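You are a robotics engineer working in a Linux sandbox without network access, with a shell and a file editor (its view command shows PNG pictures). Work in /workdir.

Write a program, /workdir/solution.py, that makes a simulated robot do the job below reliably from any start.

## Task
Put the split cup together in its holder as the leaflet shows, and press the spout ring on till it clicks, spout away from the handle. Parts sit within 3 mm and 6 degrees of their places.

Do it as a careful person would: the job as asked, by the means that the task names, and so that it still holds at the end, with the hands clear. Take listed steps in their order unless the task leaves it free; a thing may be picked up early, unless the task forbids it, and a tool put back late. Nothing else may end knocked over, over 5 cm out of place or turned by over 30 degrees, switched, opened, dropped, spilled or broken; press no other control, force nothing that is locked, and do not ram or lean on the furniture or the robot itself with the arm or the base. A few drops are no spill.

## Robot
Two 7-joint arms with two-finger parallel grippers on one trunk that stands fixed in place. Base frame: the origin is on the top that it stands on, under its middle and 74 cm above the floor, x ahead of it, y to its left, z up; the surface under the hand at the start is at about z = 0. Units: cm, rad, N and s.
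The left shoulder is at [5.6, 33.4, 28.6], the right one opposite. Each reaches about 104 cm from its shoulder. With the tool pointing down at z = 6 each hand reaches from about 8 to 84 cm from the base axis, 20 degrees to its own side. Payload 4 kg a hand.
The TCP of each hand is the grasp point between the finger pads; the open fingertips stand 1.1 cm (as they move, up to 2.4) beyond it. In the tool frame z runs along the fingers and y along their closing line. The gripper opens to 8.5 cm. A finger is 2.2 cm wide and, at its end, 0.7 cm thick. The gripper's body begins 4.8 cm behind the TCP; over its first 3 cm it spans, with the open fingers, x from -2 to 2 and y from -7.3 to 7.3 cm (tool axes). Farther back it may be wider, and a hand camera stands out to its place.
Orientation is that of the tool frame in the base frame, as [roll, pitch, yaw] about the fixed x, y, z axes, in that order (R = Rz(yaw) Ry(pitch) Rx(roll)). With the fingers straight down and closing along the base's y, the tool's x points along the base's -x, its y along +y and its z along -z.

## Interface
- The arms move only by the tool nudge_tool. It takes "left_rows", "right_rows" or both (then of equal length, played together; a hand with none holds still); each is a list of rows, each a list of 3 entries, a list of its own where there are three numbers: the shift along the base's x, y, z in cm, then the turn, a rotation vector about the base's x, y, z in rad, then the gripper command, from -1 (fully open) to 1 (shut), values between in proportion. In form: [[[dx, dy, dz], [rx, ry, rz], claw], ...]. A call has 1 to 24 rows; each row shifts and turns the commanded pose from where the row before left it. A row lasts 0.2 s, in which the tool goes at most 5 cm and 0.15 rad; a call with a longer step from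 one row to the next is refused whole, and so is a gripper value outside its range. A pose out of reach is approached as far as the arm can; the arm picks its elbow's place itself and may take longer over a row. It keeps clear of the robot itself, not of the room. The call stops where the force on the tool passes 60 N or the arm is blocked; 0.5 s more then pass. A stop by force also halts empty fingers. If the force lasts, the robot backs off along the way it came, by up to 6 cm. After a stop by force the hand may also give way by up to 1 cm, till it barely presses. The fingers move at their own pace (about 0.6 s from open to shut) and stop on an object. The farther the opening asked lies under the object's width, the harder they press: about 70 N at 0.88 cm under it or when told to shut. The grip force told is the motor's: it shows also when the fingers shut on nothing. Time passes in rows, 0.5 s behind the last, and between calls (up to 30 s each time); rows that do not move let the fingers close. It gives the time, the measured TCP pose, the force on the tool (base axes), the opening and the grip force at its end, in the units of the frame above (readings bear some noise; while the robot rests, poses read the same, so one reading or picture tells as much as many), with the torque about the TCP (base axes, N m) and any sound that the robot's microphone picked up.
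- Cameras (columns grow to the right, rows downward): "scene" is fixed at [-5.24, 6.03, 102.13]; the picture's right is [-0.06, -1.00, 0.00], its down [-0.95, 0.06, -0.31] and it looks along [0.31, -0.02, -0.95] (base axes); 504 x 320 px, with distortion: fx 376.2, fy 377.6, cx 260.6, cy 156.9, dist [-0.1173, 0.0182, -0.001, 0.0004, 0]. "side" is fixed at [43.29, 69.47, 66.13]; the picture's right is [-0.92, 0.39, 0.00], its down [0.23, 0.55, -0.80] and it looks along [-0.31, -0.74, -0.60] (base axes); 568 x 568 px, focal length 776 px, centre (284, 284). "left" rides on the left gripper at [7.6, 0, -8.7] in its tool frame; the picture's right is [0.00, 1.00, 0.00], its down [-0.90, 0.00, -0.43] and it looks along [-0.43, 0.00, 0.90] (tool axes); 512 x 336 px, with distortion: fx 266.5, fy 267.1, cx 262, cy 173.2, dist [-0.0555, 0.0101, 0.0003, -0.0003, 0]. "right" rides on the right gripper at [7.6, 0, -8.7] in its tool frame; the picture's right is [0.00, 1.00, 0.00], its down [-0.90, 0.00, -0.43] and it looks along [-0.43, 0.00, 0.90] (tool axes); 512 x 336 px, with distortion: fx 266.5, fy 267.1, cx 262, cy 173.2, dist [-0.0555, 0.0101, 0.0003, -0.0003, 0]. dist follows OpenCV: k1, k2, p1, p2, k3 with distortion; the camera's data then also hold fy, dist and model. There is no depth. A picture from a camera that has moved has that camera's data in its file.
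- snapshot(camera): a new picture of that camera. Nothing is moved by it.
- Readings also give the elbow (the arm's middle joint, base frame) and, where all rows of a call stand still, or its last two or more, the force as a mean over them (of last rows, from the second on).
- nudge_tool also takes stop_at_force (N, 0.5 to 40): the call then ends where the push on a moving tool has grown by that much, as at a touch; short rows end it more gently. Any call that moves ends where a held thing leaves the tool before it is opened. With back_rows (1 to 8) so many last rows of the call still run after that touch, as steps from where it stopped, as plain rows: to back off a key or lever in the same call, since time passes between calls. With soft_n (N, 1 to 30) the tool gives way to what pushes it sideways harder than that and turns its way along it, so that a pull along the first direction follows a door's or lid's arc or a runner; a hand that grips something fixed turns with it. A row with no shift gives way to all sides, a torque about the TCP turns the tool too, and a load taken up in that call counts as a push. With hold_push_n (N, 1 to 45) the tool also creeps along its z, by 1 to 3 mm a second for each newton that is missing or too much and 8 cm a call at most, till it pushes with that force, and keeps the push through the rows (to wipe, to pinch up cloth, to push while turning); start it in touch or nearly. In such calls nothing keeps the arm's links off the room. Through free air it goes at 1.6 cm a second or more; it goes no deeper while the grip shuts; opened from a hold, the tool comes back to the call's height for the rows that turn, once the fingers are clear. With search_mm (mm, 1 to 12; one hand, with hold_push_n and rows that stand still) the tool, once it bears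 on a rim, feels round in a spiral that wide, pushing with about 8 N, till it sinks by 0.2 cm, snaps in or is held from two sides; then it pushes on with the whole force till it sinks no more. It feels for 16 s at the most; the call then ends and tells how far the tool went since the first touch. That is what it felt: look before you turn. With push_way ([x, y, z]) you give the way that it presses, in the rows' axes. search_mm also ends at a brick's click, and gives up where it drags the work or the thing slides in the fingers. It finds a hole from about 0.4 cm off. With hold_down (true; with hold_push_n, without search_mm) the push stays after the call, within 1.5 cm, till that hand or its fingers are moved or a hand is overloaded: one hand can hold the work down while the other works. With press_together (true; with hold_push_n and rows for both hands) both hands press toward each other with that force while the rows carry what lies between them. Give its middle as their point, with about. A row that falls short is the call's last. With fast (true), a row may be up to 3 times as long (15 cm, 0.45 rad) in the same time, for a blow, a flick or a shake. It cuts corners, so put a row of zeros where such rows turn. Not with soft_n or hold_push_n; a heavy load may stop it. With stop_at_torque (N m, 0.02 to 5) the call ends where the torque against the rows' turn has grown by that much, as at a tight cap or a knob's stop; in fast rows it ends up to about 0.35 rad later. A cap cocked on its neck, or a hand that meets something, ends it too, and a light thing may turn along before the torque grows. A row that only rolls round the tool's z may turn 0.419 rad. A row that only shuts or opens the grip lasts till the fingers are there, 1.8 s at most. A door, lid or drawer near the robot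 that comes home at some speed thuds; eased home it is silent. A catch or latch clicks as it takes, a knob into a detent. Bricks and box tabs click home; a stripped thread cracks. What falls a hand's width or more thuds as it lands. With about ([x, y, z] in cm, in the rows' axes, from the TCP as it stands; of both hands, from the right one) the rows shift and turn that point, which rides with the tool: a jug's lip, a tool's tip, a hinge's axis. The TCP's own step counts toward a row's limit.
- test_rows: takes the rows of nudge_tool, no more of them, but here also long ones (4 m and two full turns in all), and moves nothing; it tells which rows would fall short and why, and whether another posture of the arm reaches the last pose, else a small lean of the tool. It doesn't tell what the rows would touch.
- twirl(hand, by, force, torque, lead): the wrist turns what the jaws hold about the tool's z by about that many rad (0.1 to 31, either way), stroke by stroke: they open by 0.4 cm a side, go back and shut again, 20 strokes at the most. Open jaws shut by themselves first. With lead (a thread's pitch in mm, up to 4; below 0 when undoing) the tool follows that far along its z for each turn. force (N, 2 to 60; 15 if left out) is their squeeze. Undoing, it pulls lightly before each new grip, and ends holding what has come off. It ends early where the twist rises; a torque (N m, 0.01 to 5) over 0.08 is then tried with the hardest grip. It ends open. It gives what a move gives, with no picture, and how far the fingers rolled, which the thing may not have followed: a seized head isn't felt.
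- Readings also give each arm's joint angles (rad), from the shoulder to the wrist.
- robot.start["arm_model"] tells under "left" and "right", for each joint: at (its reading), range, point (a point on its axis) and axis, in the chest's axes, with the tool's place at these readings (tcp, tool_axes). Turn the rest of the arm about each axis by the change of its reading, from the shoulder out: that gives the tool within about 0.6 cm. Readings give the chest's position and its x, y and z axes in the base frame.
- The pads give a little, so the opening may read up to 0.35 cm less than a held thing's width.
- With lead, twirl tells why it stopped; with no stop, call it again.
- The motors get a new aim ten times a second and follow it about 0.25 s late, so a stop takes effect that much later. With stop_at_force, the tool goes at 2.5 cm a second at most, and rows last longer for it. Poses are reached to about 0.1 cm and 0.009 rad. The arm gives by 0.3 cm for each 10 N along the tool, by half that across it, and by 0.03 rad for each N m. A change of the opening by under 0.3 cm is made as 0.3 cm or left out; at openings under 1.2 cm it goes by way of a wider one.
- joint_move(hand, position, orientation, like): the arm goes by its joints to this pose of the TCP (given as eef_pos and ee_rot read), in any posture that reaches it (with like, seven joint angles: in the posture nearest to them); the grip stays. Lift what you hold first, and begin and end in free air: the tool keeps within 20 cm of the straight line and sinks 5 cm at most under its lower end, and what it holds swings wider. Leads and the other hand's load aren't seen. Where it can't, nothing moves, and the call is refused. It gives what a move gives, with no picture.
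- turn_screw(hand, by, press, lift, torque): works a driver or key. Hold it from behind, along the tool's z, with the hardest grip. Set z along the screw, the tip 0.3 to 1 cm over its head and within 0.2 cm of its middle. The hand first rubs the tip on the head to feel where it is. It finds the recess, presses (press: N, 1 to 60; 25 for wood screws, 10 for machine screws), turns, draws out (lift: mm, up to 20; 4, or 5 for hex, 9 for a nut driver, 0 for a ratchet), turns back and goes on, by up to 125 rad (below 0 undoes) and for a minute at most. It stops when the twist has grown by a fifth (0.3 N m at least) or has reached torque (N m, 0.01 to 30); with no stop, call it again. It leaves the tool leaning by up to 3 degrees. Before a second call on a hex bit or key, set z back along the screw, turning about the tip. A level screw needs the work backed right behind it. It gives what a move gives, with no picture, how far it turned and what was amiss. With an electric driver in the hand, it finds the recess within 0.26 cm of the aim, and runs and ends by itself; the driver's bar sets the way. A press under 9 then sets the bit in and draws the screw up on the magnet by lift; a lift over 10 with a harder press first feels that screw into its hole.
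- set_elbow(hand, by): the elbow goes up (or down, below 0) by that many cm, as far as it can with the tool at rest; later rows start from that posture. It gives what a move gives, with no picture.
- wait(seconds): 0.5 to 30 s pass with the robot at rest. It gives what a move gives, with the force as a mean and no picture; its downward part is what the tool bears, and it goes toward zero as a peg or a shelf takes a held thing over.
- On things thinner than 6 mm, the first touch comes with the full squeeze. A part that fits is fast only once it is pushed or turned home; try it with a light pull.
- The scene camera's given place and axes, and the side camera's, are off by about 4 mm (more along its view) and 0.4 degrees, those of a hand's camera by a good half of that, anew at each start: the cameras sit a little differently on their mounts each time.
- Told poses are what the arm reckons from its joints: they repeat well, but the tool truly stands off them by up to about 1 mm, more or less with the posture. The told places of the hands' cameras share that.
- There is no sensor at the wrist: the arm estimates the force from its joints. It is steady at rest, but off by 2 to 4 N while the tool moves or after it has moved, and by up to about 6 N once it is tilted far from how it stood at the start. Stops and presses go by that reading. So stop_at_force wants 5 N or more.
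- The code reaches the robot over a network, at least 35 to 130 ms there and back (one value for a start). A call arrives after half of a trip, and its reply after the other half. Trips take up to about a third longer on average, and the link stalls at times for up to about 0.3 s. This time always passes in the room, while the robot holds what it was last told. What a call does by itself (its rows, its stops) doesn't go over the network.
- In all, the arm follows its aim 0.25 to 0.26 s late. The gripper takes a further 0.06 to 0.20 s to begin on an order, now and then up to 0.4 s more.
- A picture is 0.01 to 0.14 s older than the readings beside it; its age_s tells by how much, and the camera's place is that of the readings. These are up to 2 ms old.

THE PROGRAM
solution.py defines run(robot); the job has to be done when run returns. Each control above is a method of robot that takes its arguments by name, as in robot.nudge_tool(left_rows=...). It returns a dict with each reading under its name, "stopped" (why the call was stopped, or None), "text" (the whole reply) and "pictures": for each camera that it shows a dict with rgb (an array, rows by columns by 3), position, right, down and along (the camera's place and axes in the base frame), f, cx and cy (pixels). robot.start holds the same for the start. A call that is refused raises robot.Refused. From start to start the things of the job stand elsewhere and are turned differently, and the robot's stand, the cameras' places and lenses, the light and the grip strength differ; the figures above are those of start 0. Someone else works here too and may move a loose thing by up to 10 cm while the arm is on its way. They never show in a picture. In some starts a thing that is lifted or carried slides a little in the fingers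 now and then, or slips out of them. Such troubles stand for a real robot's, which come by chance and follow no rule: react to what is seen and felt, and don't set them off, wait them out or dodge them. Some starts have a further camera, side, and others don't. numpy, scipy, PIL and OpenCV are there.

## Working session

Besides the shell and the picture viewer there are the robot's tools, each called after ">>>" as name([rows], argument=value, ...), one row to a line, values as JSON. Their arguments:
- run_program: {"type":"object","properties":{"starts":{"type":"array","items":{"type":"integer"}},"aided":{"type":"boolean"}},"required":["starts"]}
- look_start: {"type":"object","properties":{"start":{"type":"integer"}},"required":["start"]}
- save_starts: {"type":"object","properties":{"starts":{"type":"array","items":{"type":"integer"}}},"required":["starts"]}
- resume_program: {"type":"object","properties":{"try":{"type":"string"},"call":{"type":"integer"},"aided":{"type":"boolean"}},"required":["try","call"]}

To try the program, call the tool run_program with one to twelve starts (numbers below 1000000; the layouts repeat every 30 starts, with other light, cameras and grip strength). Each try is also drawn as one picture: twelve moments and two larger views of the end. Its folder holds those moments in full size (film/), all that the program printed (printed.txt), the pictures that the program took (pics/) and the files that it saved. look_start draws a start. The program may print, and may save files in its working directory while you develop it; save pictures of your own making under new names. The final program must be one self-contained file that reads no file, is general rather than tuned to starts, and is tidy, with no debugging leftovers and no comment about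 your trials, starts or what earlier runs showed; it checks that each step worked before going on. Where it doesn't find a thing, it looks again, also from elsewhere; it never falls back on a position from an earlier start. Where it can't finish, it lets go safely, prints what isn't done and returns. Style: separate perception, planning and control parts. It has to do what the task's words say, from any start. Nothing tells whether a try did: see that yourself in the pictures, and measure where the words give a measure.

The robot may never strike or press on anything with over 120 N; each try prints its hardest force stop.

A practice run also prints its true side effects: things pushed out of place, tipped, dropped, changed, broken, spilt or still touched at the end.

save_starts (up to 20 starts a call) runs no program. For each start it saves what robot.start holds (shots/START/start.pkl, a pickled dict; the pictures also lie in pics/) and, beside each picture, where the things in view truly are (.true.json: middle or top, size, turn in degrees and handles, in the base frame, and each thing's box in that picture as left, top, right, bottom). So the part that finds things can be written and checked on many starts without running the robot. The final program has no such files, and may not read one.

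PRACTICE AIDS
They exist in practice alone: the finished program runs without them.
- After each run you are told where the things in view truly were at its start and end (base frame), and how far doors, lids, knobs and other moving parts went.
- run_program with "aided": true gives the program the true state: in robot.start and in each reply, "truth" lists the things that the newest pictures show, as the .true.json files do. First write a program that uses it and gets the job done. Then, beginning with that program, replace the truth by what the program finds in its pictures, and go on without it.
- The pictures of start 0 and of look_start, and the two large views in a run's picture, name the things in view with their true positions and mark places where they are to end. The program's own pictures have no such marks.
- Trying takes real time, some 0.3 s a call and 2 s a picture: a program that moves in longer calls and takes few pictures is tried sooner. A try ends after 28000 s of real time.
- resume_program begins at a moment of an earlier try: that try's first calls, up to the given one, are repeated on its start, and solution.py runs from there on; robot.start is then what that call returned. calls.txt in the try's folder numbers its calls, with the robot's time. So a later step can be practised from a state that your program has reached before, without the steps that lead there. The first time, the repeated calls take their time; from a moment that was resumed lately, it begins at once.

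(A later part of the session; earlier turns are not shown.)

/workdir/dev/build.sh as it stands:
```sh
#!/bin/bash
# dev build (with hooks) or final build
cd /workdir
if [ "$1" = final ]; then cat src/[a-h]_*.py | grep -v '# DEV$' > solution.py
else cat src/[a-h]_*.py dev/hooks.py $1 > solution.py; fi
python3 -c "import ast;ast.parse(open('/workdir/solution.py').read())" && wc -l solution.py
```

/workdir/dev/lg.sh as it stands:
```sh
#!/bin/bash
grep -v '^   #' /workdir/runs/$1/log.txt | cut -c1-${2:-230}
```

View /workdir/runs/036_start328/film.png

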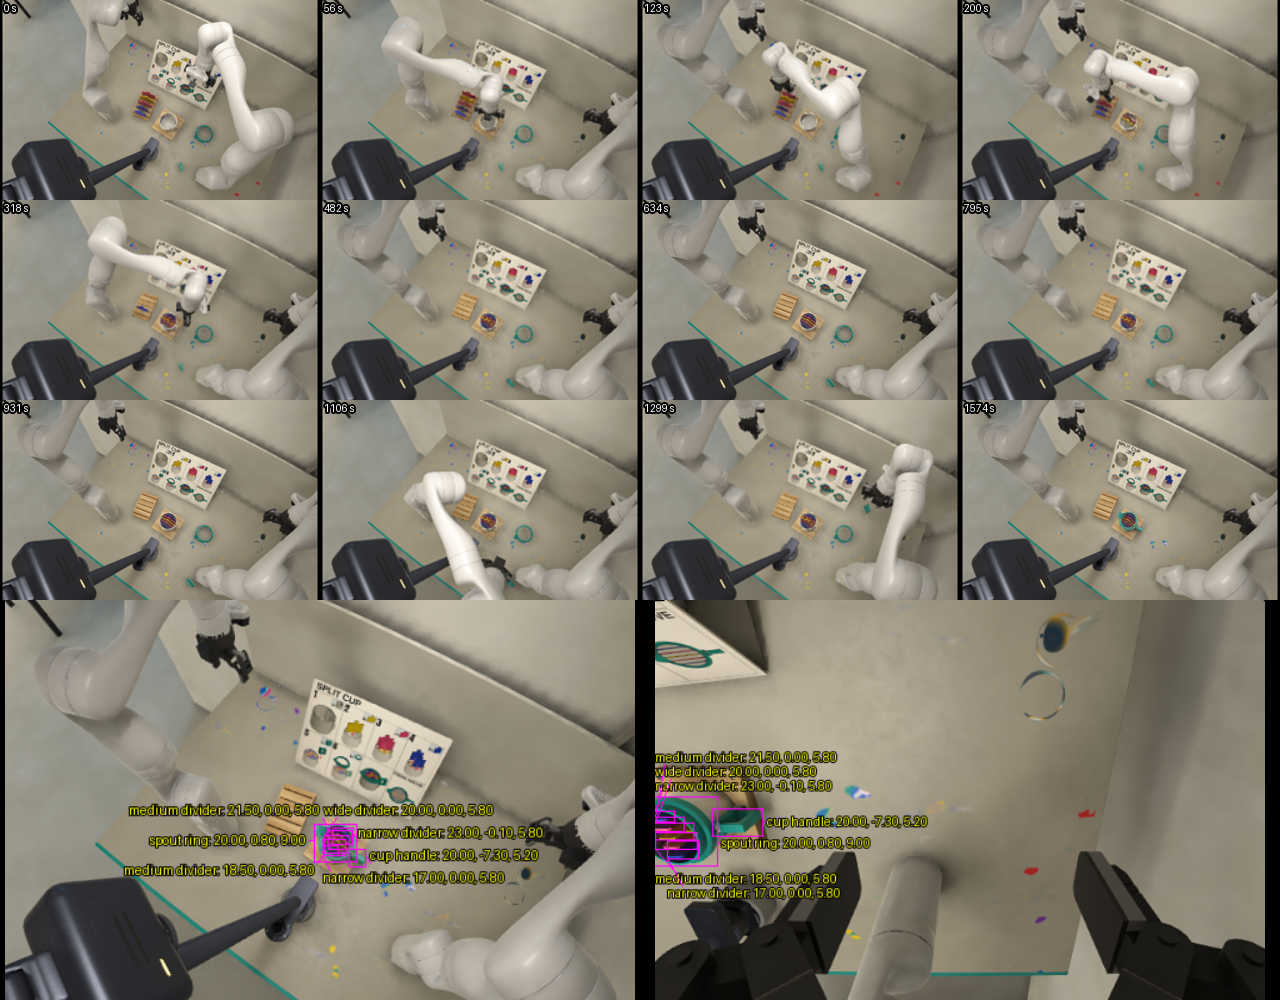

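```bash
cd /workdir; cat dev/e8.py; cp -r src dev/src_v8; dev/build.sh dev/e8.py
```

```text
# injected slips (dev): open the fingers for a moment in mid carry
import random
_follow0, _pick0, _init0 = Hand.follow, Job.pick, Job.__init__
_D = dict(left=None)
def _init(self, robot):
    _init0(self, robot)
    rnd = _D['rnd'] = random.Random(int(robot.start['pictures']['scene']['rgb'].sum()))
    _D['steps'] = set(rnd.sample(range(5), 2)) | ({5} if rnd.random() < 0.6 else set()) | ({6} if rnd.random() < 0.3 else set())
def _pick(self, plan):
    if self.done in _D['steps']:
        _D['steps'].discard(self.done); _D['left'] = _D['rnd'].randint(10, 21)
        log("WILLDROP", _D['left'])
    _pick0(self, plan)
def _follow(self, path, **o):
    if _D['left'] is not None and self.part is not None:
        if _D['left'] < len(path):
            k = _D['left']; _D['left'] = None
            rows = self._rows(path[:k + 4])
            for r in rows[k:]: r[2] = 1 - 2 * (self.opening + 1.0) / FULL_OPENING
            if len(rows) > 24: self.link.call("nudge_tool", **{self.side + "_rows": rows[:-24]})
            self.claw = rows[-1][2]
            self.link.call("nudge_tool", **{self.side + "_rows": rows[-24:]})
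            self.aim = self.tool; self.part = None
            raise Trouble("DROPPED")
        _D['left'] -= len(path)
    return _follow0(self, path, **o)
Hand.follow, Job.pick, Job.__init__ = _follow, _pick, _init
2215 solution.py
```

>>> run_program(starts=[211,212,215,216,218,219,221,226,232,236,238,239], aided=true)

```text
start 211: the program ran to its end; ended at 975 s after 574 calls; force stops 0; side effects: none; picture: runs/037_start211/film.png
truly, at the start (base frame, cm): medium divider middle [30.9, 25.7, 5.4], turned 154.0 degrees; narrow divider middle [25.1, 28.5, 5.4], turned 154.0 degrees; wide divider middle [33.7, 24.2, 5.4], turned 154.0 degrees; medium divider middle [36.6, 22.8, 5.4], turned 154.0 degrees; narrow divider middle [28.0, 27.1, 5.4], turned 154.0 degrees; cup handle middle [31.2, -5.1, 2.4], turned -61.0 degrees; spout ring middle [16.9, -22.3, 1.2], turned -10.0 degrees; split cup middle [35.0, 4.4, 4.6], turned -180.0 degrees; cup leaflet middle [59.9, -5.9, 13.3], turned -78.0 degrees; divider rack middle [30.9, 25.7, 1.3], turned -116.0 degrees
truly, at the end (base frame, cm): medium divider middle [33.5, 5.1, 5.8], turned 179.0 degrees; narrow divider middle [38.0, 4.9, 5.8], turned 179.0 degrees; wide divider middle [35.1, 5.0, 5.8], turned 179.0 degrees; medium divider middle [36.6, 5.0, 5.8], turned 179.0 degrees; narrow divider middle [32.1, 5.0, 5.8], turned 180.0 degrees; cup handle middle [35.0, -2.3, 5.2], turned 179.0 degrees; spout ring middle [35.1, 5.8, 9.0], turned -180.0 degrees; divider rack middle [30.9, 25.6, 1.3], turned -116.0 degrees
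Trouble: DROPPED.
Trouble: DROPPED.
Trouble: DROPPED.
The cup is assembled.

start 212: the program ran to its end; ended at 1676 s after 907 calls; force stops 0; side effects: none; picture: runs/037_start212/film.png
truly, at the start (base frame, cm): medium divider middle [14.1, 20.1, 5.4], turned -175.0 degrees; narrow divider middle [7.7, 19.5, 5.4], turned -175.0 degrees; wide divider middle [17.2, 20.4, 5.4], turned -175.0 degrees; medium divider middle [20.4, 20.7, 5.4], turned -175.0 degrees; narrow divider middle [10.9, 19.8, 5.4], turned -175.0 degrees; cup handle middle [8.1, 2.0, 2.4], turned 177.0 degrees; spout ring middle [27.3, -11.9, 1.2], turned 39.0 degrees; cup leaflet middle [48.0, 5.0, 13.3], turned -89.0 degrees; split cup middle [20.0, 4.4, 4.6], turned -180.0 degrees; divider rack middle [14.1, 20.1, 1.3], turned -85.0 degrees
truly, at the end (base frame, cm): medium divider middle [18.5, 5.0, 5.8], turned 180.0 degrees; narrow divider middle [17.1, 5.0, 5.8], turned 180.0 degrees; wide divider middle [20.0, 5.0, 5.8], turned 180.0 degrees; medium divider middle [21.5, 4.9, 5.8], turned 0.0 degrees; narrow divider middle [23.1, 5.0, 5.8], turned 180.0 degrees; cup handle middle [42.8, -16.9, 1.1], turned -65.0 degrees; spout ring middle [27.1, -11.9, 1.2], turned 38.0 degrees
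Trouble: DROPPED.
Trouble: DROPPED.
Trouble: the handle is not where it was.
Trouble: DROPPED.
Trouble: the right hand was stopped: stopped in row 6 (right hand): the held thing left the tool; the commanded pose is now the measured one.
Trouble: the right hand did not arrive: stopped in row 9 (right hand): the held thing left the tool; the commanded pose is now the measured one.
Trouble: no hand can take the handle.
Trouble: the handle is not where it was.
Trouble: the handle is not where it was.
Trouble: no hand can take the handle.
Stopped: 8 attempts failed.
Not in place: handle, spout ring.

start 215: the program ran to its end; ended at 2766 s after 1507 calls; force stops 0; side effects: none; picture: runs/037_start215/film.png
truly, at the start (base frame, cm): medium divider middle [25.9, 23.2, 5.4], turned -179.0 degrees; narrow divider middle [19.5, 23.1, 5.4], turned -179.0 degrees; wide divider middle [29.1, 23.2, 5.4], turned -179.0 degrees; medium divider middle [32.3, 23.2, 5.4], turned -179.0 degrees; narrow divider middle [22.7, 23.1, 5.4], turned -179.0 degrees; cup handle middle [39.8, -5.8, 2.4], turned -153.0 degrees; spout ring middle [11.1, -18.6, 1.2], turned -6.0 degrees; split cup middle [30.0, -0.6, 4.6], turned -180.0 degrees; cup leaflet middle [54.4, 7.5, 13.3], turned -90.0 degrees; divider rack middle [25.9, 23.2, 1.3], turned -89.0 degrees
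truly, at the end (base frame, cm): medium divider middle [28.6, 0.1, 5.8], turned 180.0 degrees; narrow divider middle [48.0, -25.8, 0.2], turned -171.0 degrees; wide divider middle [30.0, 0.1, 5.8], turned 180.0 degrees; medium divider middle [31.5, 0.1, 5.8], turned 180.0 degrees; narrow divider middle [30.8, -18.4, 0.2], turned 150.0 degrees; cup handle middle [39.8, -5.8, 2.4], turned -153.0 degrees; spout ring middle [11.1, -18.6, 1.2], turned -6.0 degrees; divider rack middle [25.9, 23.2, 1.3], turned -89.0 degrees
Trouble: DROPPED.
Trouble: DROPPED.
Trouble: the blue divider is not where it was.
Trouble: the right hand did not arrive: stopped in row 5 (right hand): the held thing left the tool; the commanded pose is now the measured one.
Trouble: the blue divider slipped out of the fingers.
Trouble: the right hand was stopped: stopped in row 9 (right hand): the held thing left the tool; the commanded pose is now the measured one.
Trouble: the left hand was stopped: stopped in row 10 (left hand): the held thing left the tool; the commanded pose is now the measured one.
Trouble: the blue divider slipped out of the fingers.
Trouble: the blue divider slipped out of the fingers.
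Stopped: 8 attempts failed.
Not in place: blue divider, blue divider, handle, spout ring.

start 216: the program ran to its end; ended at 3112 s after 1884 calls; force stops 0; side effects: none; picture: runs/037_start216/film.png
truly, at the start (base frame, cm): medium divider middle [23.6, 29.3, 5.4], turned -176.0 degrees; narrow divider middle [17.2, 28.9, 5.4], turned -176.0 degrees; wide divider middle [26.8, 29.5, 5.4], turned -176.0 degrees; medium divider middle [30.0, 29.7, 5.4], turned -176.0 degrees; narrow divider middle [20.4, 29.1, 5.4], turned -176.0 degrees; cup handle middle [24.0, -11.0, 2.4], turned -96.0 degrees; spout ring middle [29.2, -28.6, 1.2], turned -133.0 degrees; cup leaflet middle [50.1, -6.4, 13.3], turned -92.0 degrees; split cup middle [25.0, 4.4, 4.6], turned -180.0 degrees; divider rack middle [23.6, 29.3, 1.3], turned -86.0 degrees
truly, at the end (base frame, cm): medium divider middle [23.5, 5.0, 5.8], turned -180.0 degrees; narrow divider middle [17.2, 28.9, 5.4], turned -176.0 degrees; wide divider middle [25.0, 5.0, 5.8], turned 0.0 degrees; medium divider middle [26.4, 5.0, 5.8], turned -180.0 degrees; narrow divider middle [48.1, -39.8, 0.2], turned -171.0 degrees; cup handle middle [24.0, -11.0, 2.4], turned -96.0 degrees; spout ring middle [29.2, -28.6, 1.2], turned -133.0 degrees; divider rack middle [23.6, 29.3, 1.3], turned -86.0 degrees
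Trouble: DROPPED.
Trouble: DROPPED.
Trouble: the blue divider does not come to its place.
Trouble: the blue divider does not come to its place.
Trouble: the blue divider does not come to its place.
Trouble: the blue divider does not come to its place.
Trouble: the blue divider does not come to its place.
Trouble: the right hand has no way to [ 46.1 -41.9   6. ].
Trouble: the right hand has no way to [44.  22.7  5.7].
Stopped: 8 attempts failed.
Not in place: blue divider, blue divider, handle, spout ring.

start 218: the program ran to its end; ended at 786 s after 485 calls; force stops 0; side effects: none; picture: runs/037_start218/film.png
truly, at the start (base frame, cm): medium divider middle [22.6, 20.2, 5.4], turned 166.0 degrees; narrow divider middle [16.4, 21.7, 5.4], turned 166.0 degrees; wide divider middle [25.7, 19.4, 5.4], turned 166.0 degrees; medium divider middle [28.8, 18.7, 5.4], turned 166.0 degrees; narrow divider middle [19.5, 21.0, 5.4], turned 166.0 degrees; cup handle middle [28.1, -18.0, 2.4], turned -76.0 degrees; spout ring middle [7.3, -16.7, 1.2], turned 66.0 degrees; cup leaflet middle [53.9, 1.8, 13.3], turned -85.0 degrees; split cup middle [25.0, -0.6, 4.6], turned -180.0 degrees; divider rack middle [22.6, 20.2, 1.3], turned -104.0 degrees
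truly, at the end (base frame, cm): medium divider middle [23.5, 0.0, 5.8], turned 180.0 degrees; narrow divider middle [22.1, 0.1, 5.8], turned 180.0 degrees; wide divider middle [25.0, 0.0, 5.8], turned 180.0 degrees; medium divider middle [26.6, 0.0, 5.8], turned 180.0 degrees; narrow divider middle [28.0, 0.0, 5.8], turned 0.0 degrees; cup handle middle [25.0, -7.3, 5.2], turned 180.0 degrees; spout ring middle [25.0, 0.8, 9.0], turned -179.0 degrees; divider rack middle [22.6, 20.2, 1.3], turned -104.0 degrees
Trouble: DROPPED.
Trouble: DROPPED.
Trouble: DROPPED.
The cup is assembled.

start 219: the program ran to its end; ended at 875 s after 531 calls; force stops 0; side effects: none; picture: runs/037_start219/film.png
truly, at the start (base frame, cm): medium divider middle [23.1, 29.7, 5.4], turned -161.0 degrees; narrow divider middle [17.1, 27.7, 5.4], turned -161.0 degrees; wide divider middle [26.1, 30.7, 5.4], turned -161.0 degrees; medium divider middle [29.2, 31.8, 5.4], turned -161.0 degrees; narrow divider middle [20.1, 28.7, 5.4], turned -161.0 degrees; cup handle middle [22.4, -8.2, 2.4], turned -81.0 degrees; spout ring middle [31.3, -27.4, 1.2], turned 41.0 degrees; cup leaflet middle [48.2, 9.7, 13.3], turned -82.0 degrees; split cup middle [25.0, 4.4, 4.6], turned -180.0 degrees; divider rack middle [23.1, 29.7, 1.3], turned -71.0 degrees
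truly, at the end (base frame, cm): medium divider middle [26.6, 5.0, 5.8], turned 179.0 degrees; narrow divider middle [22.1, 5.1, 5.8], turned -1.0 degrees; wide divider middle [25.1, 5.0, 5.8], turned 179.0 degrees; medium divider middle [23.6, 5.1, 5.8], turned 179.0 degrees; narrow divider middle [28.1, 5.0, 5.8], turned 179.0 degrees; cup handle middle [25.0, -2.3, 5.2], turned 179.0 degrees; spout ring middle [25.1, 5.8, 9.0], turned 180.0 degrees; divider rack middle [23.1, 29.7, 1.3], turned -71.0 degrees
Trouble: DROPPED.
Trouble: DROPPED.
Trouble: the blue divider is not where it was.
The cup is assembled.

start 221: the program ran to its end; ended at 1390 s after 787 calls; force stops 0; side effects: none; picture: runs/037_start221/film.png
truly, at the start (base frame, cm): medium divider middle [26.8, 29.2, 5.4], turned 151.0 degrees; narrow divider middle [21.2, 32.3, 5.4], turned 151.0 degrees; wide divider middle [29.6, 27.6, 5.4], turned 151.0 degrees; medium divider middle [32.4, 26.1, 5.4], turned 151.0 degrees; narrow divider middle [24.0, 30.7, 5.4], turned 151.0 degrees; cup handle middle [4.8, -10.5, 2.4], turned -36.0 degrees; spout ring middle [28.2, -13.1, 1.2], turned -26.0 degrees; cup leaflet middle [49.6, 5.8, 13.3], turned -91.0 degrees; split cup middle [20.0, 4.4, 4.6], turned -180.0 degrees; divider rack middle [26.8, 29.2, 1.3], turned -119.0 degrees
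truly, at the end (base frame, cm): medium divider middle [18.5, 5.0, 5.8], turned 0.0 degrees; narrow divider middle [17.0, 5.1, 5.8], turned -180.0 degrees; wide divider middle [20.0, 5.1, 5.8], turned -180.0 degrees; medium divider middle [21.5, 5.1, 5.8], turned -180.0 degrees; narrow divider middle [23.0, 5.0, 5.8], turned -180.0 degrees; cup handle middle [20.1, -2.3, 5.2], turned -180.0 degrees; spout ring middle [20.0, 5.8, 9.0], turned 179.0 degrees; divider rack middle [26.9, 29.1, 1.3], turned -119.0 degrees
Trouble: DROPPED.
Trouble: DROPPED.
Trouble: DROPPED.
Trouble: DROPPED.
Trouble: the spout ring slipped out of the fingers.
The cup is assembled.

start 226: the program ran to its end; ended at 2722 s after 1890 calls; force stops 0; side effects: none; picture: runs/037_start226/film.png
truly, at the start (base frame, cm): medium divider middle [25.7, 18.7, 5.4], turned 177.0 degrees; narrow divider middle [19.3, 19.0, 5.4], turned 177.0 degrees; wide divider middle [28.9, 18.5, 5.4], turned 177.0 degrees; medium divider middle [32.1, 18.3, 5.4], turned 177.0 degrees; narrow divider middle [22.5, 18.9, 5.4], turned 177.0 degrees; cup handle middle [20.5, -16.4, 2.4], turned 87.0 degrees; spout ring middle [24.8, -33.8, 1.2], turned -58.0 degrees; cup leaflet middle [50.2, -6.4, 13.3], turned -94.0 degrees; split cup middle [25.0, -5.6, 4.6], turned -180.0 degrees; divider rack middle [25.7, 18.7, 1.3], turned -93.0 degrees
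truly, at the end (base frame, cm): medium divider middle [23.6, -5.0, 5.8], turned 0.0 degrees; narrow divider middle [19.3, 19.0, 5.4], turned 177.0 degrees; wide divider middle [25.0, -5.0, 5.8], turned 0.0 degrees; medium divider middle [26.5, -5.0, 5.8], turned 0.0 degrees; narrow divider middle [45.8, 27.5, 0.2], turned 13.0 degrees; cup handle middle [20.5, -16.4, 2.4], turned 87.0 degrees; spout ring middle [24.8, -33.8, 1.2], turned -58.0 degrees; divider rack middle [25.7, 18.7, 1.3], turned -93.0 degrees
Trouble: DROPPED.
Trouble: the left hand was stopped: stopped in row 7 (left hand): the held thing left the tool; the commanded pose is now the measured one.
Trouble: the blue divider does not come to its place.
Trouble: the blue divider slipped out of the fingers.
Trouble: the blue divider slipped out of the fingers.
Trouble: the right hand was stopped: stopped in row 7 (right hand): the held thing left the tool; the commanded pose is now the measured one.
Trouble: the blue divider slipped out of the fingers.
Trouble: the blue divider slipped out of the fingers.
Stopped: 8 attempts failed.
Not in place: blue divider, blue divider, handle, spout ring.

start 232: the program ran to its end; ended at 842 s after 485 calls; force stops 0; side effects: none; picture: runs/037_start232/film.png
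truly, at the start (base frame, cm): medium divider middle [25.7, 19.7, 5.4], turned -148.0 degrees; narrow divider middle [20.2, 16.3, 5.4], turned -148.0 degrees; wide divider middle [28.4, 21.3, 5.4], turned -148.0 degrees; medium divider middle [31.1, 23.0, 5.4], turned -148.0 degrees; narrow divider middle [23.0, 18.0, 5.4], turned -148.0 degrees; cup handle middle [44.0, 6.6, 2.4], turned -82.0 degrees; spout ring middle [35.3, -18.9, 1.2], turned -34.0 degrees; cup leaflet middle [59.0, -4.9, 13.3], turned -88.0 degrees; split cup middle [30.0, -0.6, 4.6], turned -180.0 degrees; divider rack middle [25.7, 19.7, 1.3], turned -58.0 degrees
truly, at the end (base frame, cm): medium divider middle [31.6, 0.0, 5.8], turned 180.0 degrees; narrow divider middle [27.1, 0.1, 5.8], turned 180.0 degrees; wide divider middle [30.1, 0.0, 5.8], turned 180.0 degrees; medium divider middle [28.5, 0.0, 5.8], turned 180.0 degrees; narrow divider middle [33.1, 0.0, 5.8], turned -1.0 degrees; cup handle middle [30.0, -7.3, 5.2], turned 180.0 degrees; spout ring middle [30.1, 0.8, 9.0], turned 180.0 degrees; divider rack middle [25.7, 19.6, 1.3], turned -58.0 degrees
Trouble: DROPPED.
Trouble: DROPPED.
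Trouble: DROPPED.
Trouble: the left hand was stopped: stopped in row 13 (left hand): the held thing left the tool; the commanded pose is now the measured one.
The cup is assembled.

start 236: the program ran to its end; ended at 685 s after 406 calls; force stops 0; side effects: none; picture: runs/037_start236/film.png
truly, at the start (base frame, cm): medium divider middle [9.2, 14.7, 5.4], turned 172.0 degrees; narrow divider middle [2.9, 15.5, 5.4], turned 172.0 degrees; wide divider middle [12.4, 14.2, 5.4], turned 172.0 degrees; medium divider middle [15.6, 13.8, 5.4], turned 172.0 degrees; narrow divider middle [6.0, 15.1, 5.4], turned 172.0 degrees; cup handle middle [22.7, -12.9, 2.4], turned 88.0 degrees; spout ring middle [27.8, -29.2, 1.2], turned -73.0 degrees; cup leaflet middle [41.0, 6.7, 13.3], turned -79.0 degrees; split cup middle [15.0, -0.6, 4.6], turned -180.0 degrees
truly, at the end (base frame, cm): medium divider middle [13.5, 0.1, 5.8], turned -180.0 degrees; narrow divider middle [12.0, 0.0, 5.8], turned 0.0 degrees; wide divider middle [15.0, 0.1, 5.8], turned -180.0 degrees; medium divider middle [16.5, 0.1, 5.8], turned -180.0 degrees; narrow divider middle [18.0, 0.1, 5.8], turned -180.0 degrees; cup handle middle [15.0, -7.3, 5.2], turned -180.0 degrees; spout ring middle [15.0, 0.9, 9.0], turned 180.0 degrees
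Trouble: DROPPED.
Trouble: DROPPED.
The cup is assembled.

start 238: the program ran to its end; ended at 802 s after 483 calls; force stops 0; side effects: none; picture: runs/037_start238/film.png
truly, at the start (base frame, cm): medium divider middle [21.7, 18.0, 5.4], turned -168.0 degrees; narrow divider middle [15.4, 16.7, 5.4], turned -168.0 degrees; wide divider middle [24.8, 18.7, 5.4], turned -168.0 degrees; medium divider middle [27.9, 19.4, 5.4], turned -168.0 degrees; narrow divider middle [18.5, 17.4, 5.4], turned -168.0 degrees; cup handle middle [3.0, -19.4, 2.4], turned 144.0 degrees; spout ring middle [26.2, -20.9, 1.2], turned -124.0 degrees; cup leaflet middle [48.4, 7.3, 13.3], turned -85.0 degrees; split cup middle [20.0, -0.6, 4.6], turned -180.0 degrees; divider rack middle [21.7, 18.0, 1.3], turned -78.0 degrees
truly, at the end (base frame, cm): medium divider middle [18.5, 0.0, 5.8], turned 180.0 degrees; narrow divider middle [23.0, 0.0, 5.8], turned 180.0 degrees; wide divider middle [20.0, 0.0, 5.8], turned 180.0 degrees; medium divider middle [21.5, 0.0, 5.8], turned 180.0 degrees; narrow divider middle [17.0, 0.0, 5.8], turned 180.0 degrees; cup handle middle [19.9, -7.3, 5.2], turned 0.0 degrees; spout ring middle [20.0, 0.8, 9.0], turned -179.0 degrees
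Trouble: DROPPED.
Trouble: DROPPED.
Trouble: DROPPED.
The cup is assembled.

start 239: the program ran to its end; ended at 1067 s after 686 calls; force stops 0; side effects: none; picture: runs/037_start239/film.png
truly, at the start (base frame, cm): medium divider middle [28.2, 18.3, 5.4], turned -158.0 degrees; narrow divider middle [22.3, 15.9, 5.4], turned -158.0 degrees; wide divider middle [31.2, 19.4, 5.4], turned -158.0 degrees; medium divider middle [34.2, 20.6, 5.4], turned -158.0 degrees; narrow divider middle [25.2, 17.1, 5.4], turned -158.0 degrees; cup handle middle [23.0, -31.5, 2.4], turned -90.0 degrees; spout ring middle [41.8, -20.7, 1.2], turned -178.0 degrees; split cup middle [35.0, -5.6, 4.6], turned -180.0 degrees; divider rack middle [28.2, 18.3, 1.3], turned -68.0 degrees; cup leaflet middle [65.5, -1.1, 13.3], turned -91.0 degrees
truly, at the end (base frame, cm): medium divider middle [33.6, -5.1, 5.8], turned 179.0 degrees; narrow divider middle [38.0, -5.0, 5.8], turned 180.0 degrees; wide divider middle [35.1, -5.0, 5.8], turned 179.0 degrees; medium divider middle [36.5, -5.1, 5.8], turned 179.0 degrees; narrow divider middle [32.0, -5.0, 5.8], turned 179.0 degrees; cup handle middle [35.0, -12.4, 5.2], turned -1.0 degrees; spout ring middle [35.1, -4.3, 9.0], turned 179.0 degrees; divider rack middle [28.2, 18.2, 1.3], turned -68.0 degrees
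Trouble: DROPPED.
Trouble: DROPPED.
Trouble: DROPPED.
The cup is assembled.
```

```bash
cd /workdir; for s in 216 226; do echo == $s; bash dev/lg.sh 037_start$s 170 | grep -E '^(PLAN|TROUBLE|FOUND|PARKFAIL|RELINE)' | sed -n '/blue/,$p' | head -34; done; grep -c leant runs/037*/log.txt
```

```text
== 216
PLAN left 0.74 blue divider [  20.28   29.24    0.58    0.02   -0.   -176.58] grip 2.4 4.2 0.0 tilt 0.4 0.4 to [28.   5.   5.8]
TROUBLE DROPPED
FOUND blue divider 0.73 [ 42.08  33.43   0.17  93.1   50.06 -93.11] flat
PLAN left 10.79 blue divider [ 42.08  33.43   0.17  93.1   50.06 -93.11] grip 6.9 8.5 0.8 tilt 0.0 0.0 to [44.  26.   0.2]
FOUND blue divider 0.8 [ 43.78  21.16   0.17 -68.93  69.5   68.93] flat
PLAN left 10.79 blue divider [ 43.78  21.16   0.17 -68.93  69.5   68.93] grip 6.9 8.5 0.8 tilt 0.0 0.0 to [44.  26.   0.2]
FOUND blue divider 0.82 [ 44.06  21.1    0.17 -68.79  69.59  68.79] flat
PLAN left 10.8 blue divider [ 44.06  21.1    0.17 -68.79  69.59  68.79] grip 6.9 8.5 0.8 tilt 0.0 0.0 to [44.  26.   0.2]
FOUND blue divider 0.81 [39.02 26.    0.15 -0.46 90.    0.46] flat
PLAN left 10.83 blue divider [39.02 26.    0.15 -0.46 90.    0.46] grip 6.9 8.5 0.8 tilt 0.0 0.0 to [44.  26.   0.2]
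FOUND blue divider 0.76 [39.4  26.04  0.16 -0.14 90.    0.14] flat
PLAN left 10.8 blue divider [39.4  26.04  0.16 -0.14 90.    0.14] grip 6.9 8.5 0.8 tilt 0.0 0.0 to [44.  26.   0.2]
FOUND blue divider 0.75 [39.38 26.12  0.17 -0.42 90.    0.41] flat
PLAN left 11.57 blue divider [39.38 26.12  0.17 -0.42 90.    0.41] grip 7.5 8.5 0.8 tilt 0.0 0.0 to [44.  26.   0.2]
FOUND blue divider 0.76 [39.33 26.19  0.16 -0.25 90.    0.24] flat
PLAN left 11.68 blue divider [39.33 26.19  0.16 -0.25 90.    0.24] grip 7.5 8.5 0.8 tilt 0.0 0.0 to [44.  26.   0.2]
FOUND blue divider 0.78 [  39.12   25.81    0.16 -127.03   -0.55 -127.03] flat
PLAN left 11.8 blue divider [  39.12   25.81    0.16 -127.03   -0.55 -127.03] grip 2.4 4.2 0.8 tilt 0.0 0.0 to [44.  26.   0.2]
FOUND blue divider 0.83 [ 43.78  30.63   0.19  68.92  69.51 -68.92] flat
TROUBLE the blue divider does not come to its place
FOUND blue divider 0.83 [ 43.83  30.63   0.18  69.04  69.43 -69.05] flat
PLAN right 11.51 blue divider [ 43.83  30.63   0.18  69.04  69.43 -69.05] grip 6.9 8.5 0.9 tilt 0.4 0.4 to [44.  26.   0.2]
FOUND blue divider 0.71 [  47.34   29.52    0.15  100.6    42.04 -100.61] flat
PLAN left 10.84 blue divider [  47.34   29.52    0.15  100.6    42.04 -100.61] grip 6.9 8.5 0.8 tilt 0.0 0.0 to [44.  26.   0.2]
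FOUND blue divider 0.81 [ 44.    21.28   0.18 -68.98  69.47  68.98] flat
PLAN right 11.35 blue divider [ 44.    21.28   0.18 -68.98  69.47  68.98] grip 6.9 8.5 0.8 tilt 0.0 0.0 to [44.  26.   0.2]
FOUND blue divider 0.8 [ 43.9   21.51   0.2  -68.99  69.47  68.98] flat
PLAN left 11.47 blue divider [ 43.9   21.51   0.2  -68.99  69.47  68.98] grip 6.9 8.5 0.9 tilt 0.4 0.4 to [44.  26.   0.2]
FOUND blue divider 0.8 [ 43.92  21.03   0.17 -68.58  69.72  68.58] flat
PLAN left 11.53 blue divider [ 43.92  21.03   0.17 -68.58  69.72  68.58] grip 6.9 8.5 0.9 tilt 0.4 0.4 to [44.  26.   0.2]
FOUND blue divider 0.8 [ 44.01  21.23   0.19 -69.71  69.    69.71] flat
PLAN left 11.47 blue divider [ 44.01  21.23   0.19 -69.71  69.    69.71] grip 6.9 8.5 0.9 tilt 0.4 0.4 to [44.  26.   0.2]
FOUND blue divider 0.73 [ 40.62  22.75   0.16 -34.64  85.08  34.64] flat
PLAN left 10.86 blue divider [ 40.62  22.75   0.16 -34.64  85.08  34.64] grip 6.9 8.5 0.8 tilt 0.0 0.0 to [44.  26.   0.2]
== 226
PLAN right 0.05 blue divider [22.5  18.74  0.56 -0.14  0.27 -2.85] grip 2.4 4.2 0.0 tilt 0.01 0.0 to [28.  -5.   5.7]
TROUBLE DROPPED
FOUND blue divider 0.81 [ 25.16  43.93   0.13  66.84  70.81 -66.83] flat
PLAN left 12.23 blue divider [ 25.16  43.93   0.13  66.84  70.81 -66.83] grip 6.9 8.5 0.9 tilt 0.4 0.4 to [46.  26.   0.2]
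FOUND blue divider 0.69 [ 42.7   22.73   0.15 -34.96  84.98  34.96] flat
PLAN left 10.84 blue divider [ 42.7   22.73   0.15 -34.96  84.98  34.96] grip 6.9 8.5 0.8 tilt 0.0 0.0 to [46.  26.   0.2]
FOUND blue divider 0.83 [ 41.49  25.98   0.16 127.27  -0.01 127.27] flat
PLAN left 10.81 blue divider [ 41.49  25.98   0.16 127.27  -0.01 127.27] grip 6.9 8.5 0.8 tilt 0.0 0.0 to [46.  26.   0.2]
FOUND blue divider 0.83 [ 46.14  30.61   0.16  68.83  69.57 -68.84] flat
PLAN left 10.81 blue divider [ 46.14  30.61   0.16  68.83  69.57 -68.84] grip 6.9 8.5 0.8 tilt 0.0 0.0 to [46.  26.   0.2]
FOUND blue divider 0.82 [ 46.26  21.17   0.17 -69.15  69.37  69.15] flat
PLAN left 10.78 blue divider [ 46.26  21.17   0.17 -69.15  69.37  69.15] grip 6.9 8.5 0.8 tilt 0.0 0.0 to [46.  26.   0.2]
FOUND blue divider 0.81 [ 46.15  21.15   0.16 -69.41  69.2   69.41] flat
PLAN left 11.55 blue divider [ 46.15  21.15   0.16 -69.41  69.2   69.41] grip 6.9 8.5 0.9 tilt 0.4 0.4 to [46.  26.   0.2]
TROUBLE the left hand was stopped: stopped in row 7 (left hand): the held thing left the tool; the commanded pose is now the measured one
FOUND blue divider 0.81 [ 46.23  20.92   0.19 -69.25  69.3   69.25] flat
PLAN left 11.49 blue divider [ 46.23  20.92   0.19 -69.25  69.3   69.25] grip 6.9 8.5 0.9 tilt 0.4 0.4 to [46.  26.   0.2]
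FOUND blue divider 0.65 [ 42.92  22.83   0.15 -36.12  84.64  36.12] flat
PLAN left 10.83 blue divider [ 42.92  22.83   0.15 -36.12  84.64  36.12] grip 6.9 8.5 0.8 tilt 0.0 0.0 to [46.  26.   0.2]
FOUND blue divider 0.84 [41.31 25.98  0.15  0.08 90.   -0.09] flat
PLAN left 10.84 blue divider [41.31 25.98  0.15  0.08 90.   -0.09] grip 6.9 8.5 0.8 tilt 0.0 0.0 to [46.  26.   0.2]
FOUND blue divider 0.82 [41.48 25.99  0.16 -0.43 90.    0.42] flat
PLAN left 11.61 blue divider [41.48 25.99  0.16 -0.43 90.    0.42] grip 7.5 8.5 0.8 tilt 0.0 0.0 to [46.  26.   0.2]
FOUND blue divider 0.82 [41.44 26.1   0.15  0.6  90.   -0.61] flat
PLAN left 11.7 blue divider [41.44 26.1   0.15  0.6  90.   -0.61] grip 6.9 8.5 0.9 tilt 0.4 0.4 to [46.  26.   0.2]
FOUND blue divider 0.67 [ 42.72  23.02   0.14 -34.63  85.08  34.63] flat
PLAN left 10.9 blue divider [ 42.72  23.02   0.14 -34.63  85.08  34.63] grip 6.9 8.5 0.8 tilt 0.0 0.0 to [46.  26.   0.2]
FOUND blue divider 0.82 [ 51.07  25.94   0.17  -0.12 -90.    -0.12] flat
PLAN right 12.28 blue divider [ 51.07  25.94   0.17  -0.12 -90.    -0.12] grip 7.5 8.5 0.9 tilt 0.4 0.4 to [46.  26.   0.2]
FOUND blue divider 0.79 [  50.74   26.11    0.15  127.18    0.21 -127.18] flat
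PLAN left 12.32 blue divider [  50.74   26.11    0.15  127.18    0.21 -127.18] grip 7.5 8.5 0.9 tilt 0.4 0.4 to [46.  26.   0.2]
FOUND blue divider 0.84 [  50.84   25.96    0.16  127.24    0.08 -127.23] flat
TROUBLE the blue divider does not come to its place
FOUND blue divider 0.83 [  50.84   25.96    0.16  127.23    0.09 -127.23] flat
runs/037_start211/log.txt:0
runs/037_start212/log.txt:0
runs/037_start215/log.txt:0
runs/037_start216/log.txt:0
runs/037_start218/log.txt:0
runs/037_start219/log.txt:0
runs/037_start221/log.txt:0
runs/037_start226/log.txt:0
runs/037_start232/log.txt:0
runs/037_start236/log.txt:0
runs/037_start238/log.txt:0
runs/037_start239/log.txt:0
```

```bash
cd /workdir; for s in 215 212; do echo == $s; bash dev/lg.sh 037_start$s 170 | grep -E '^(PLAN|TROUBLE|FOUND|PARKFAIL|RELINE|GRIP)' | sed -n "/$([ $s = 215 ] && echo blue || echo handle)/,\$p" | head -48; done
```

```text
== 215
PLAN right 0.54 blue divider [  19.23   23.17    0.56    0.24   -0.23 -179.18] grip 2.4 4.2 0.0 tilt 0.2 0.2 to [33.  -0.   5.7]
GRIP [ 0.06  0.01 -0.04 -0.14  0.02 -0.18] 2.39 [ 0.2 -0.7 -0.8]
TROUBLE DROPPED
FOUND blue divider 0.72 [ 14.53  -2.85   0.07 -11.69  75.33  17.17] askew
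FOUND blue divider 0.64 [  42.07   22.59    0.14  103.93   38.08 -103.94] flat
PLAN left 10.67 blue divider [ 14.53  -2.85   0.07 -11.69  75.33  17.17] grip 6.9 8.5 0.9 tilt 0.16 0.4 to [ 32.  -20.    0.2]
GRIP [-0.09 -0.04  0.89 -0.02  0.13 -0.1 ] 6.89 [ 0.  -0.3  1.7]
FOUND blue divider 0.73 [ 28.89 -23.43   0.11 -35.2   84.92  35.19] flat
PLAN left 10.91 blue divider [ 28.89 -23.43   0.11 -35.2   84.92  35.19] grip 6.9 8.5 0.8 tilt 0.0 0.0 to [ 32.  -20.    0.2]
GRIP [ 0.03 -0.1   0.42 -0.21  0.1   0.06] 6.89 [ 0.4 -0.8  5.5]
FOUND blue divider 0.76 [ 31.94 -25.     0.13 -69.01  69.46  69.01] flat
PLAN left 10.87 blue divider [ 31.94 -25.     0.13 -69.01  69.46  69.01] grip 6.9 8.5 0.8 tilt 0.0 0.0 to [ 32.  -20.    0.2]
TROUBLE the blue divider is not where it was
FOUND blue divider 0.75 [ 33.49 -31.53   0.08 -68.65  69.69  68.65] flat
PLAN right 11.11 blue divider [ 33.49 -31.53   0.08 -68.65  69.69  68.65] grip 6.9 8.5 0.8 tilt 0.0 0.0 to [ 32.  -20.    0.2]
GRIP [ 0.08  0.03  0.37  0.03  0.   -0.29] 6.89 [-0.5 -3.  11.5]
FOUND blue divider 0.69 [ 28.69 -23.27   0.14 -35.27  84.9   35.27] flat
PLAN left 10.85 blue divider [ 28.69 -23.27   0.14 -35.27  84.9   35.27] grip 6.9 8.5 0.8 tilt 0.0 0.0 to [ 32.  -20.    0.2]
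GRIP [-0.03  0.17  0.45  0.09  0.13 -0.04] 6.89 [0.1 0.7 6.9]
FOUND blue divider 0.74 [  28.8   -23.31    0.13 -100.71  -41.92 -100.71] flat
PLAN right 10.87 blue divider [  28.8   -23.31    0.13 -100.71  -41.92 -100.71] grip 6.9 8.5 0.8 tilt 0.0 0.0 to [ 32.  -20.    0.2]
GRIP [ 0.04 -0.    0.38 -0.03  0.29  0.13] 6.89 [-0.8 -2.3 12.3]
FOUND blue divider 0.71 [ 28.65 -23.12   0.12 -35.01  84.97  35.01] flat
PLAN left 11.21 blue divider [ 28.65 -23.12   0.12 -35.01  84.97  35.01] grip 6.9 8.5 0.8 tilt 0.0 0.0 to [ 32.  -20.    0.2]
GRIP [ 0.1  -0.11  0.44 -0.21 -0.01 -0.03] 6.89 [ 0.7 -0.2  5.2]
FOUND blue divider 0.76 [  35.46  -16.58    0.12  100.81   41.81 -100.81] flat
PLAN right 11.39 blue divider [  42.31   22.77   -0.    103.93   38.1  -103.91] grip 6.9 8.5 0.8 tilt 0.0 0.0 to [ 48.  -26.    0.2]
GRIP [ 0.19 -0.    0.35 -0.02  0.28  0.15] 6.89 [-1.7 -1.8  5.2]
TROUBLE the right hand did not arrive: stopped in row 5 (right hand): the held thing left the tool; the commanded pose is now the measured one
FOUND blue divider 0.66 [ 47.35 -24.31   0.12 -94.3   48.87  94.3 ] flat
PLAN right 10.89 blue divider [ 47.35 -24.31   0.12 -94.3   48.87  94.3 ] grip 6.9 8.5 0.8 tilt 0.0 0.0 to [ 48.  -26.    0.2]
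GRIP [ 0.08 -0.18  0.38  0.03  0.1  -0.41] 6.89 [-0.6 -1.3  9.4]
FOUND blue divider 0.81 [ 47.94 -30.94   0.09 -69.58  69.1   69.57] flat
PLAN right 10.94 blue divider [ 47.94 -30.94   0.09 -69.58  69.1   69.57] grip 6.9 8.5 0.8 tilt 0.0 0.0 to [ 48.  -26.    0.2]
GRIP [-0.02 -0.07  0.33  0.03  0.16  0.05] 6.89 [-1.3 -1.9 10.4]
FOUND blue divider 0.79 [ 47.89 -30.83   0.15 -69.68  69.02  69.68] flat
PLAN right 10.83 blue divider [ 47.89 -30.83   0.15 -69.68  69.02  69.68] grip 6.9 8.5 0.8 tilt 0.0 0.0 to [ 48.  -26.    0.2]
GRIP [-0.06 -0.15  0.34  0.03 -0.12 -0.1 ] 6.89 [-2.3 -1.3  9. ]
FOUND blue divider 0.83 [ 47.84 -30.61   0.09 -68.93  69.51  68.92] flat
PLAN right 10.96 blue divider [ 47.84 -30.61   0.09 -68.93  69.51  68.92] grip 6.9 8.5 0.8 tilt 0.0 0.0 to [ 48.  -26.    0.2]
GRIP [ 0.03  0.05  0.35 -0.04  0.01 -0.07] 6.89 [-2.5 -2.7 10.5]
FOUND blue divider 0.78 [ 43.27 -26.     0.11  -0.27  90.     0.27] flat
PLAN right 10.9 blue divider [ 43.27 -26.     0.11  -0.27  90.     0.27] grip 6.9 8.5 0.8 tilt 0.0 0.0 to [ 48.  -26.    0.2]
GRIP [0.09 0.03 0.37 0.03 0.12 0.22] 6.89 [-3.3 -2.7  9.1]
FOUND blue divider 0.8 [ 43.28 -26.     0.09  -0.05  90.01   0.05] flat
PLAN right 10.96 blue divider [ 43.28 -26.     0.09  -0.05  90.01   0.05] grip 6.9 8.5 0.8 tilt 0.0 0.0 to [ 48.  -26.    0.2]
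GRIP [ 0.18  0.02  0.34 -0.03  0.01  0.35] 6.89 [-1.6 -3.6  9.3]
FOUND blue divider 0.72 [ 43.2  -25.96   0.11   0.1   90.    -0.1 ] flat
== 212
PLAN right 2.58 handle [   8.14    0.18    0.15    0.01   -0.   -169.11] grip 4.38 6.2 0.0 tilt 0.4 0.4 to [ 38.  -28.    2.4]
TROUBLE the handle is not where it was
FOUND handle 0.66 [   7.9    -0.08    4.84 -179.39  -14.78   -0.01] flat
PLAN left 0.18 handle [   7.9    -0.08    4.84 -179.39  -14.78   -0.01] grip 0.0 0.0 0.0 tilt 0.45 0.45 to [  7.9 -12.1   2.4]
FOUND handle 0.74 [   7.87  -11.7    -0.01   -0.      0.   -171.47] flat
PLAN left 0.25 handle [   7.87  -11.7    -0.01   -0.      0.   -171.47] grip 1.45 4.0 0.0 tilt 0.0 0.0 to [19.9 -2.3  5.2]
GRIP [-0.03 -0.07  0.1   0.03  0.11  0.14] 1.48 [0.2 0.8 1.4]
TROUBLE DROPPED
FOUND handle 0.61 [ 20.34 -15.94   0.97  36.24  86.19 -47.05] flat
PLAN left 7.13 handle [ 20.34 -15.94   0.97  36.24  86.19 -47.05] grip 4.8 6.6 0.8 tilt 0.13 0.85 to [ 37.6 -27.6   2.5]
GRIP [-0.08  0.06  0.72 -0.15  0.02 -0.47] 4.8 [0.1 1.9 3.9]
PARKFAIL True
FOUND handle 0.89 [ 36.33 -27.21   1.04 103.27 -46.09 108.36] flat
PLAN right 5.62 handle [ 36.33 -27.21   1.04 103.27 -46.09 108.36] grip 4.38 6.18 0.9 tilt 0.42 0.85 to [34.  37.9  2.6]
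GRIP [ 0.    0.03  0.67 -0.01  0.2   0.01] 4.48 [-1.2 -3.5  5.4]
TROUBLE the right hand was stopped: stopped in row 6 (right hand): the held thing left the tool; the commanded pose is now the measured one
FOUND handle 0.79 [ 36.48 -26.64   0.95 103.94 -45.4  108.93] flat
PLAN left 7.09 handle [ 36.48 -26.64   0.95 103.94 -45.4  108.93] grip 4.8 6.6 0.9 tilt 0.27 0.85 to [ 37.8 -27.5   2.7]
GRIP [ 0.01  0.01  0.89 -0.05 -0.1   0.05] 4.8 [-0.1  1.6 -0.1]
FOUND handle 0.81 [ 38.25 -26.47   0.96  85.71 -61.78  92.96] flat
PLAN right 4.27 handle [ 38.25 -26.47   0.96  85.71 -61.78  92.96] grip 4.38 6.18 1.2 tilt 0.81 0.77 to [ 38.  -28.    2.4]
GRIP [ 0.18  0.05  1.04 -0.59 -0.11 -0.12] 4.44 [-1.  -1.2  4.2]
TROUBLE the right hand did not arrive: stopped in row 9 (right hand): the held thing left the tool; the commanded pose is now the measured one
FOUND handle 0.72 [ 44.98 -16.04   0.97  14.29 -89.89  25.75] flat
TROUBLE no hand can take the handle
PLAN right -3.66 handle [ 45.03 -16.19   0.91  13.68 -89.94  25.15] grip 0.0 0.0 0.0 tilt 0.45 0.45 to [ 42.9 -27.7   0.9]
FOUND handle 0.51 [ 41.03 -18.91   2.12  55.57  87.29  87.28] flat
PLAN right -5.47 handle [ 41.03 -18.91   2.12  55.57  87.29  87.28] grip 0.0 0.0 0.0 tilt 0.45 0.45 to [ 40.5 -28.    2.1]
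TROUBLE the handle is not where it was
FOUND handle 0.66 [ 40.56 -17.82   1.44 -56.    79.19 -18.62] askew
PLAN right -4.71 handle [ 40.56 -17.82   1.44 -56.    79.19 -18.62] grip 0.0 0.0 0.0 tilt 0.45 0.45 to [ 42.8 -27.4   1.2]
TROUBLE the handle is not where it was
FOUND handle 0.68 [ 44.92 -15.92   0.93  14.34 -89.89  25.81] flat
TROUBLE no hand can take the handle
```

```bash
cd /workdir; ls; wc -l src/*; ls dev; ls runs | tail -30
```

```text
dev
pics
runs
shots
solution.py
src
start0
v
   193 src/a_geometry.py
   145 src/b_models.py
   239 src/c_vision.py
   329 src/d_finding.py
   138 src/e_scene.py
   511 src/f_planning.py
   195 src/g_control.py
   406 src/h_job.py
  2156 total
build.sh
cs.py
e1.py
e10.py
e11.py
e12.py
e13.py
e2.py
e3.py
e4.py
e5.py
e6.py
e7.py
e8.py
e9.py
ed.py
elb.py
elb2.py
fallen.pkl
fallen_old.pkl
flip.py
hooks.py
lg.sh
lib0.py
mont.py
p0.py
p1.py
p2.py
pics.py
press.py
q.py
qplot.py
rp.py
scan.py
src_v0
src_v1
src_v2
src_v3
src_v4
src_v5
src_v6
src_v7
src_v8
sum.py
t1.py
t10.py
t11.py
t12.py
t13.py
t14.py
t15.py
t16.py
t17.py
t18.py
t19.py
t2.py
t20.py
t21.py
t22.py
t23.py
t24.py
t25.py
t26.py
t27.py
t28.py
t29.py
t3.py
t4.py
t5.py
t6.py
t7.py
t8.py
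t9.py
truth_.py
vis.py
034_start313
034_start319
034_start320
034_start326
034_start328
035_start300
035_start301
035_start303
035_start305
035_start307
035_start309
035_start310
035_start314
035_start315
035_start316
035_start317
035_start328
036_start328
037_start211
037_start212
037_start215
037_start216
037_start218
037_start219
037_start221
037_start226
037_start232
037_start236
037_start238
037_start239
```

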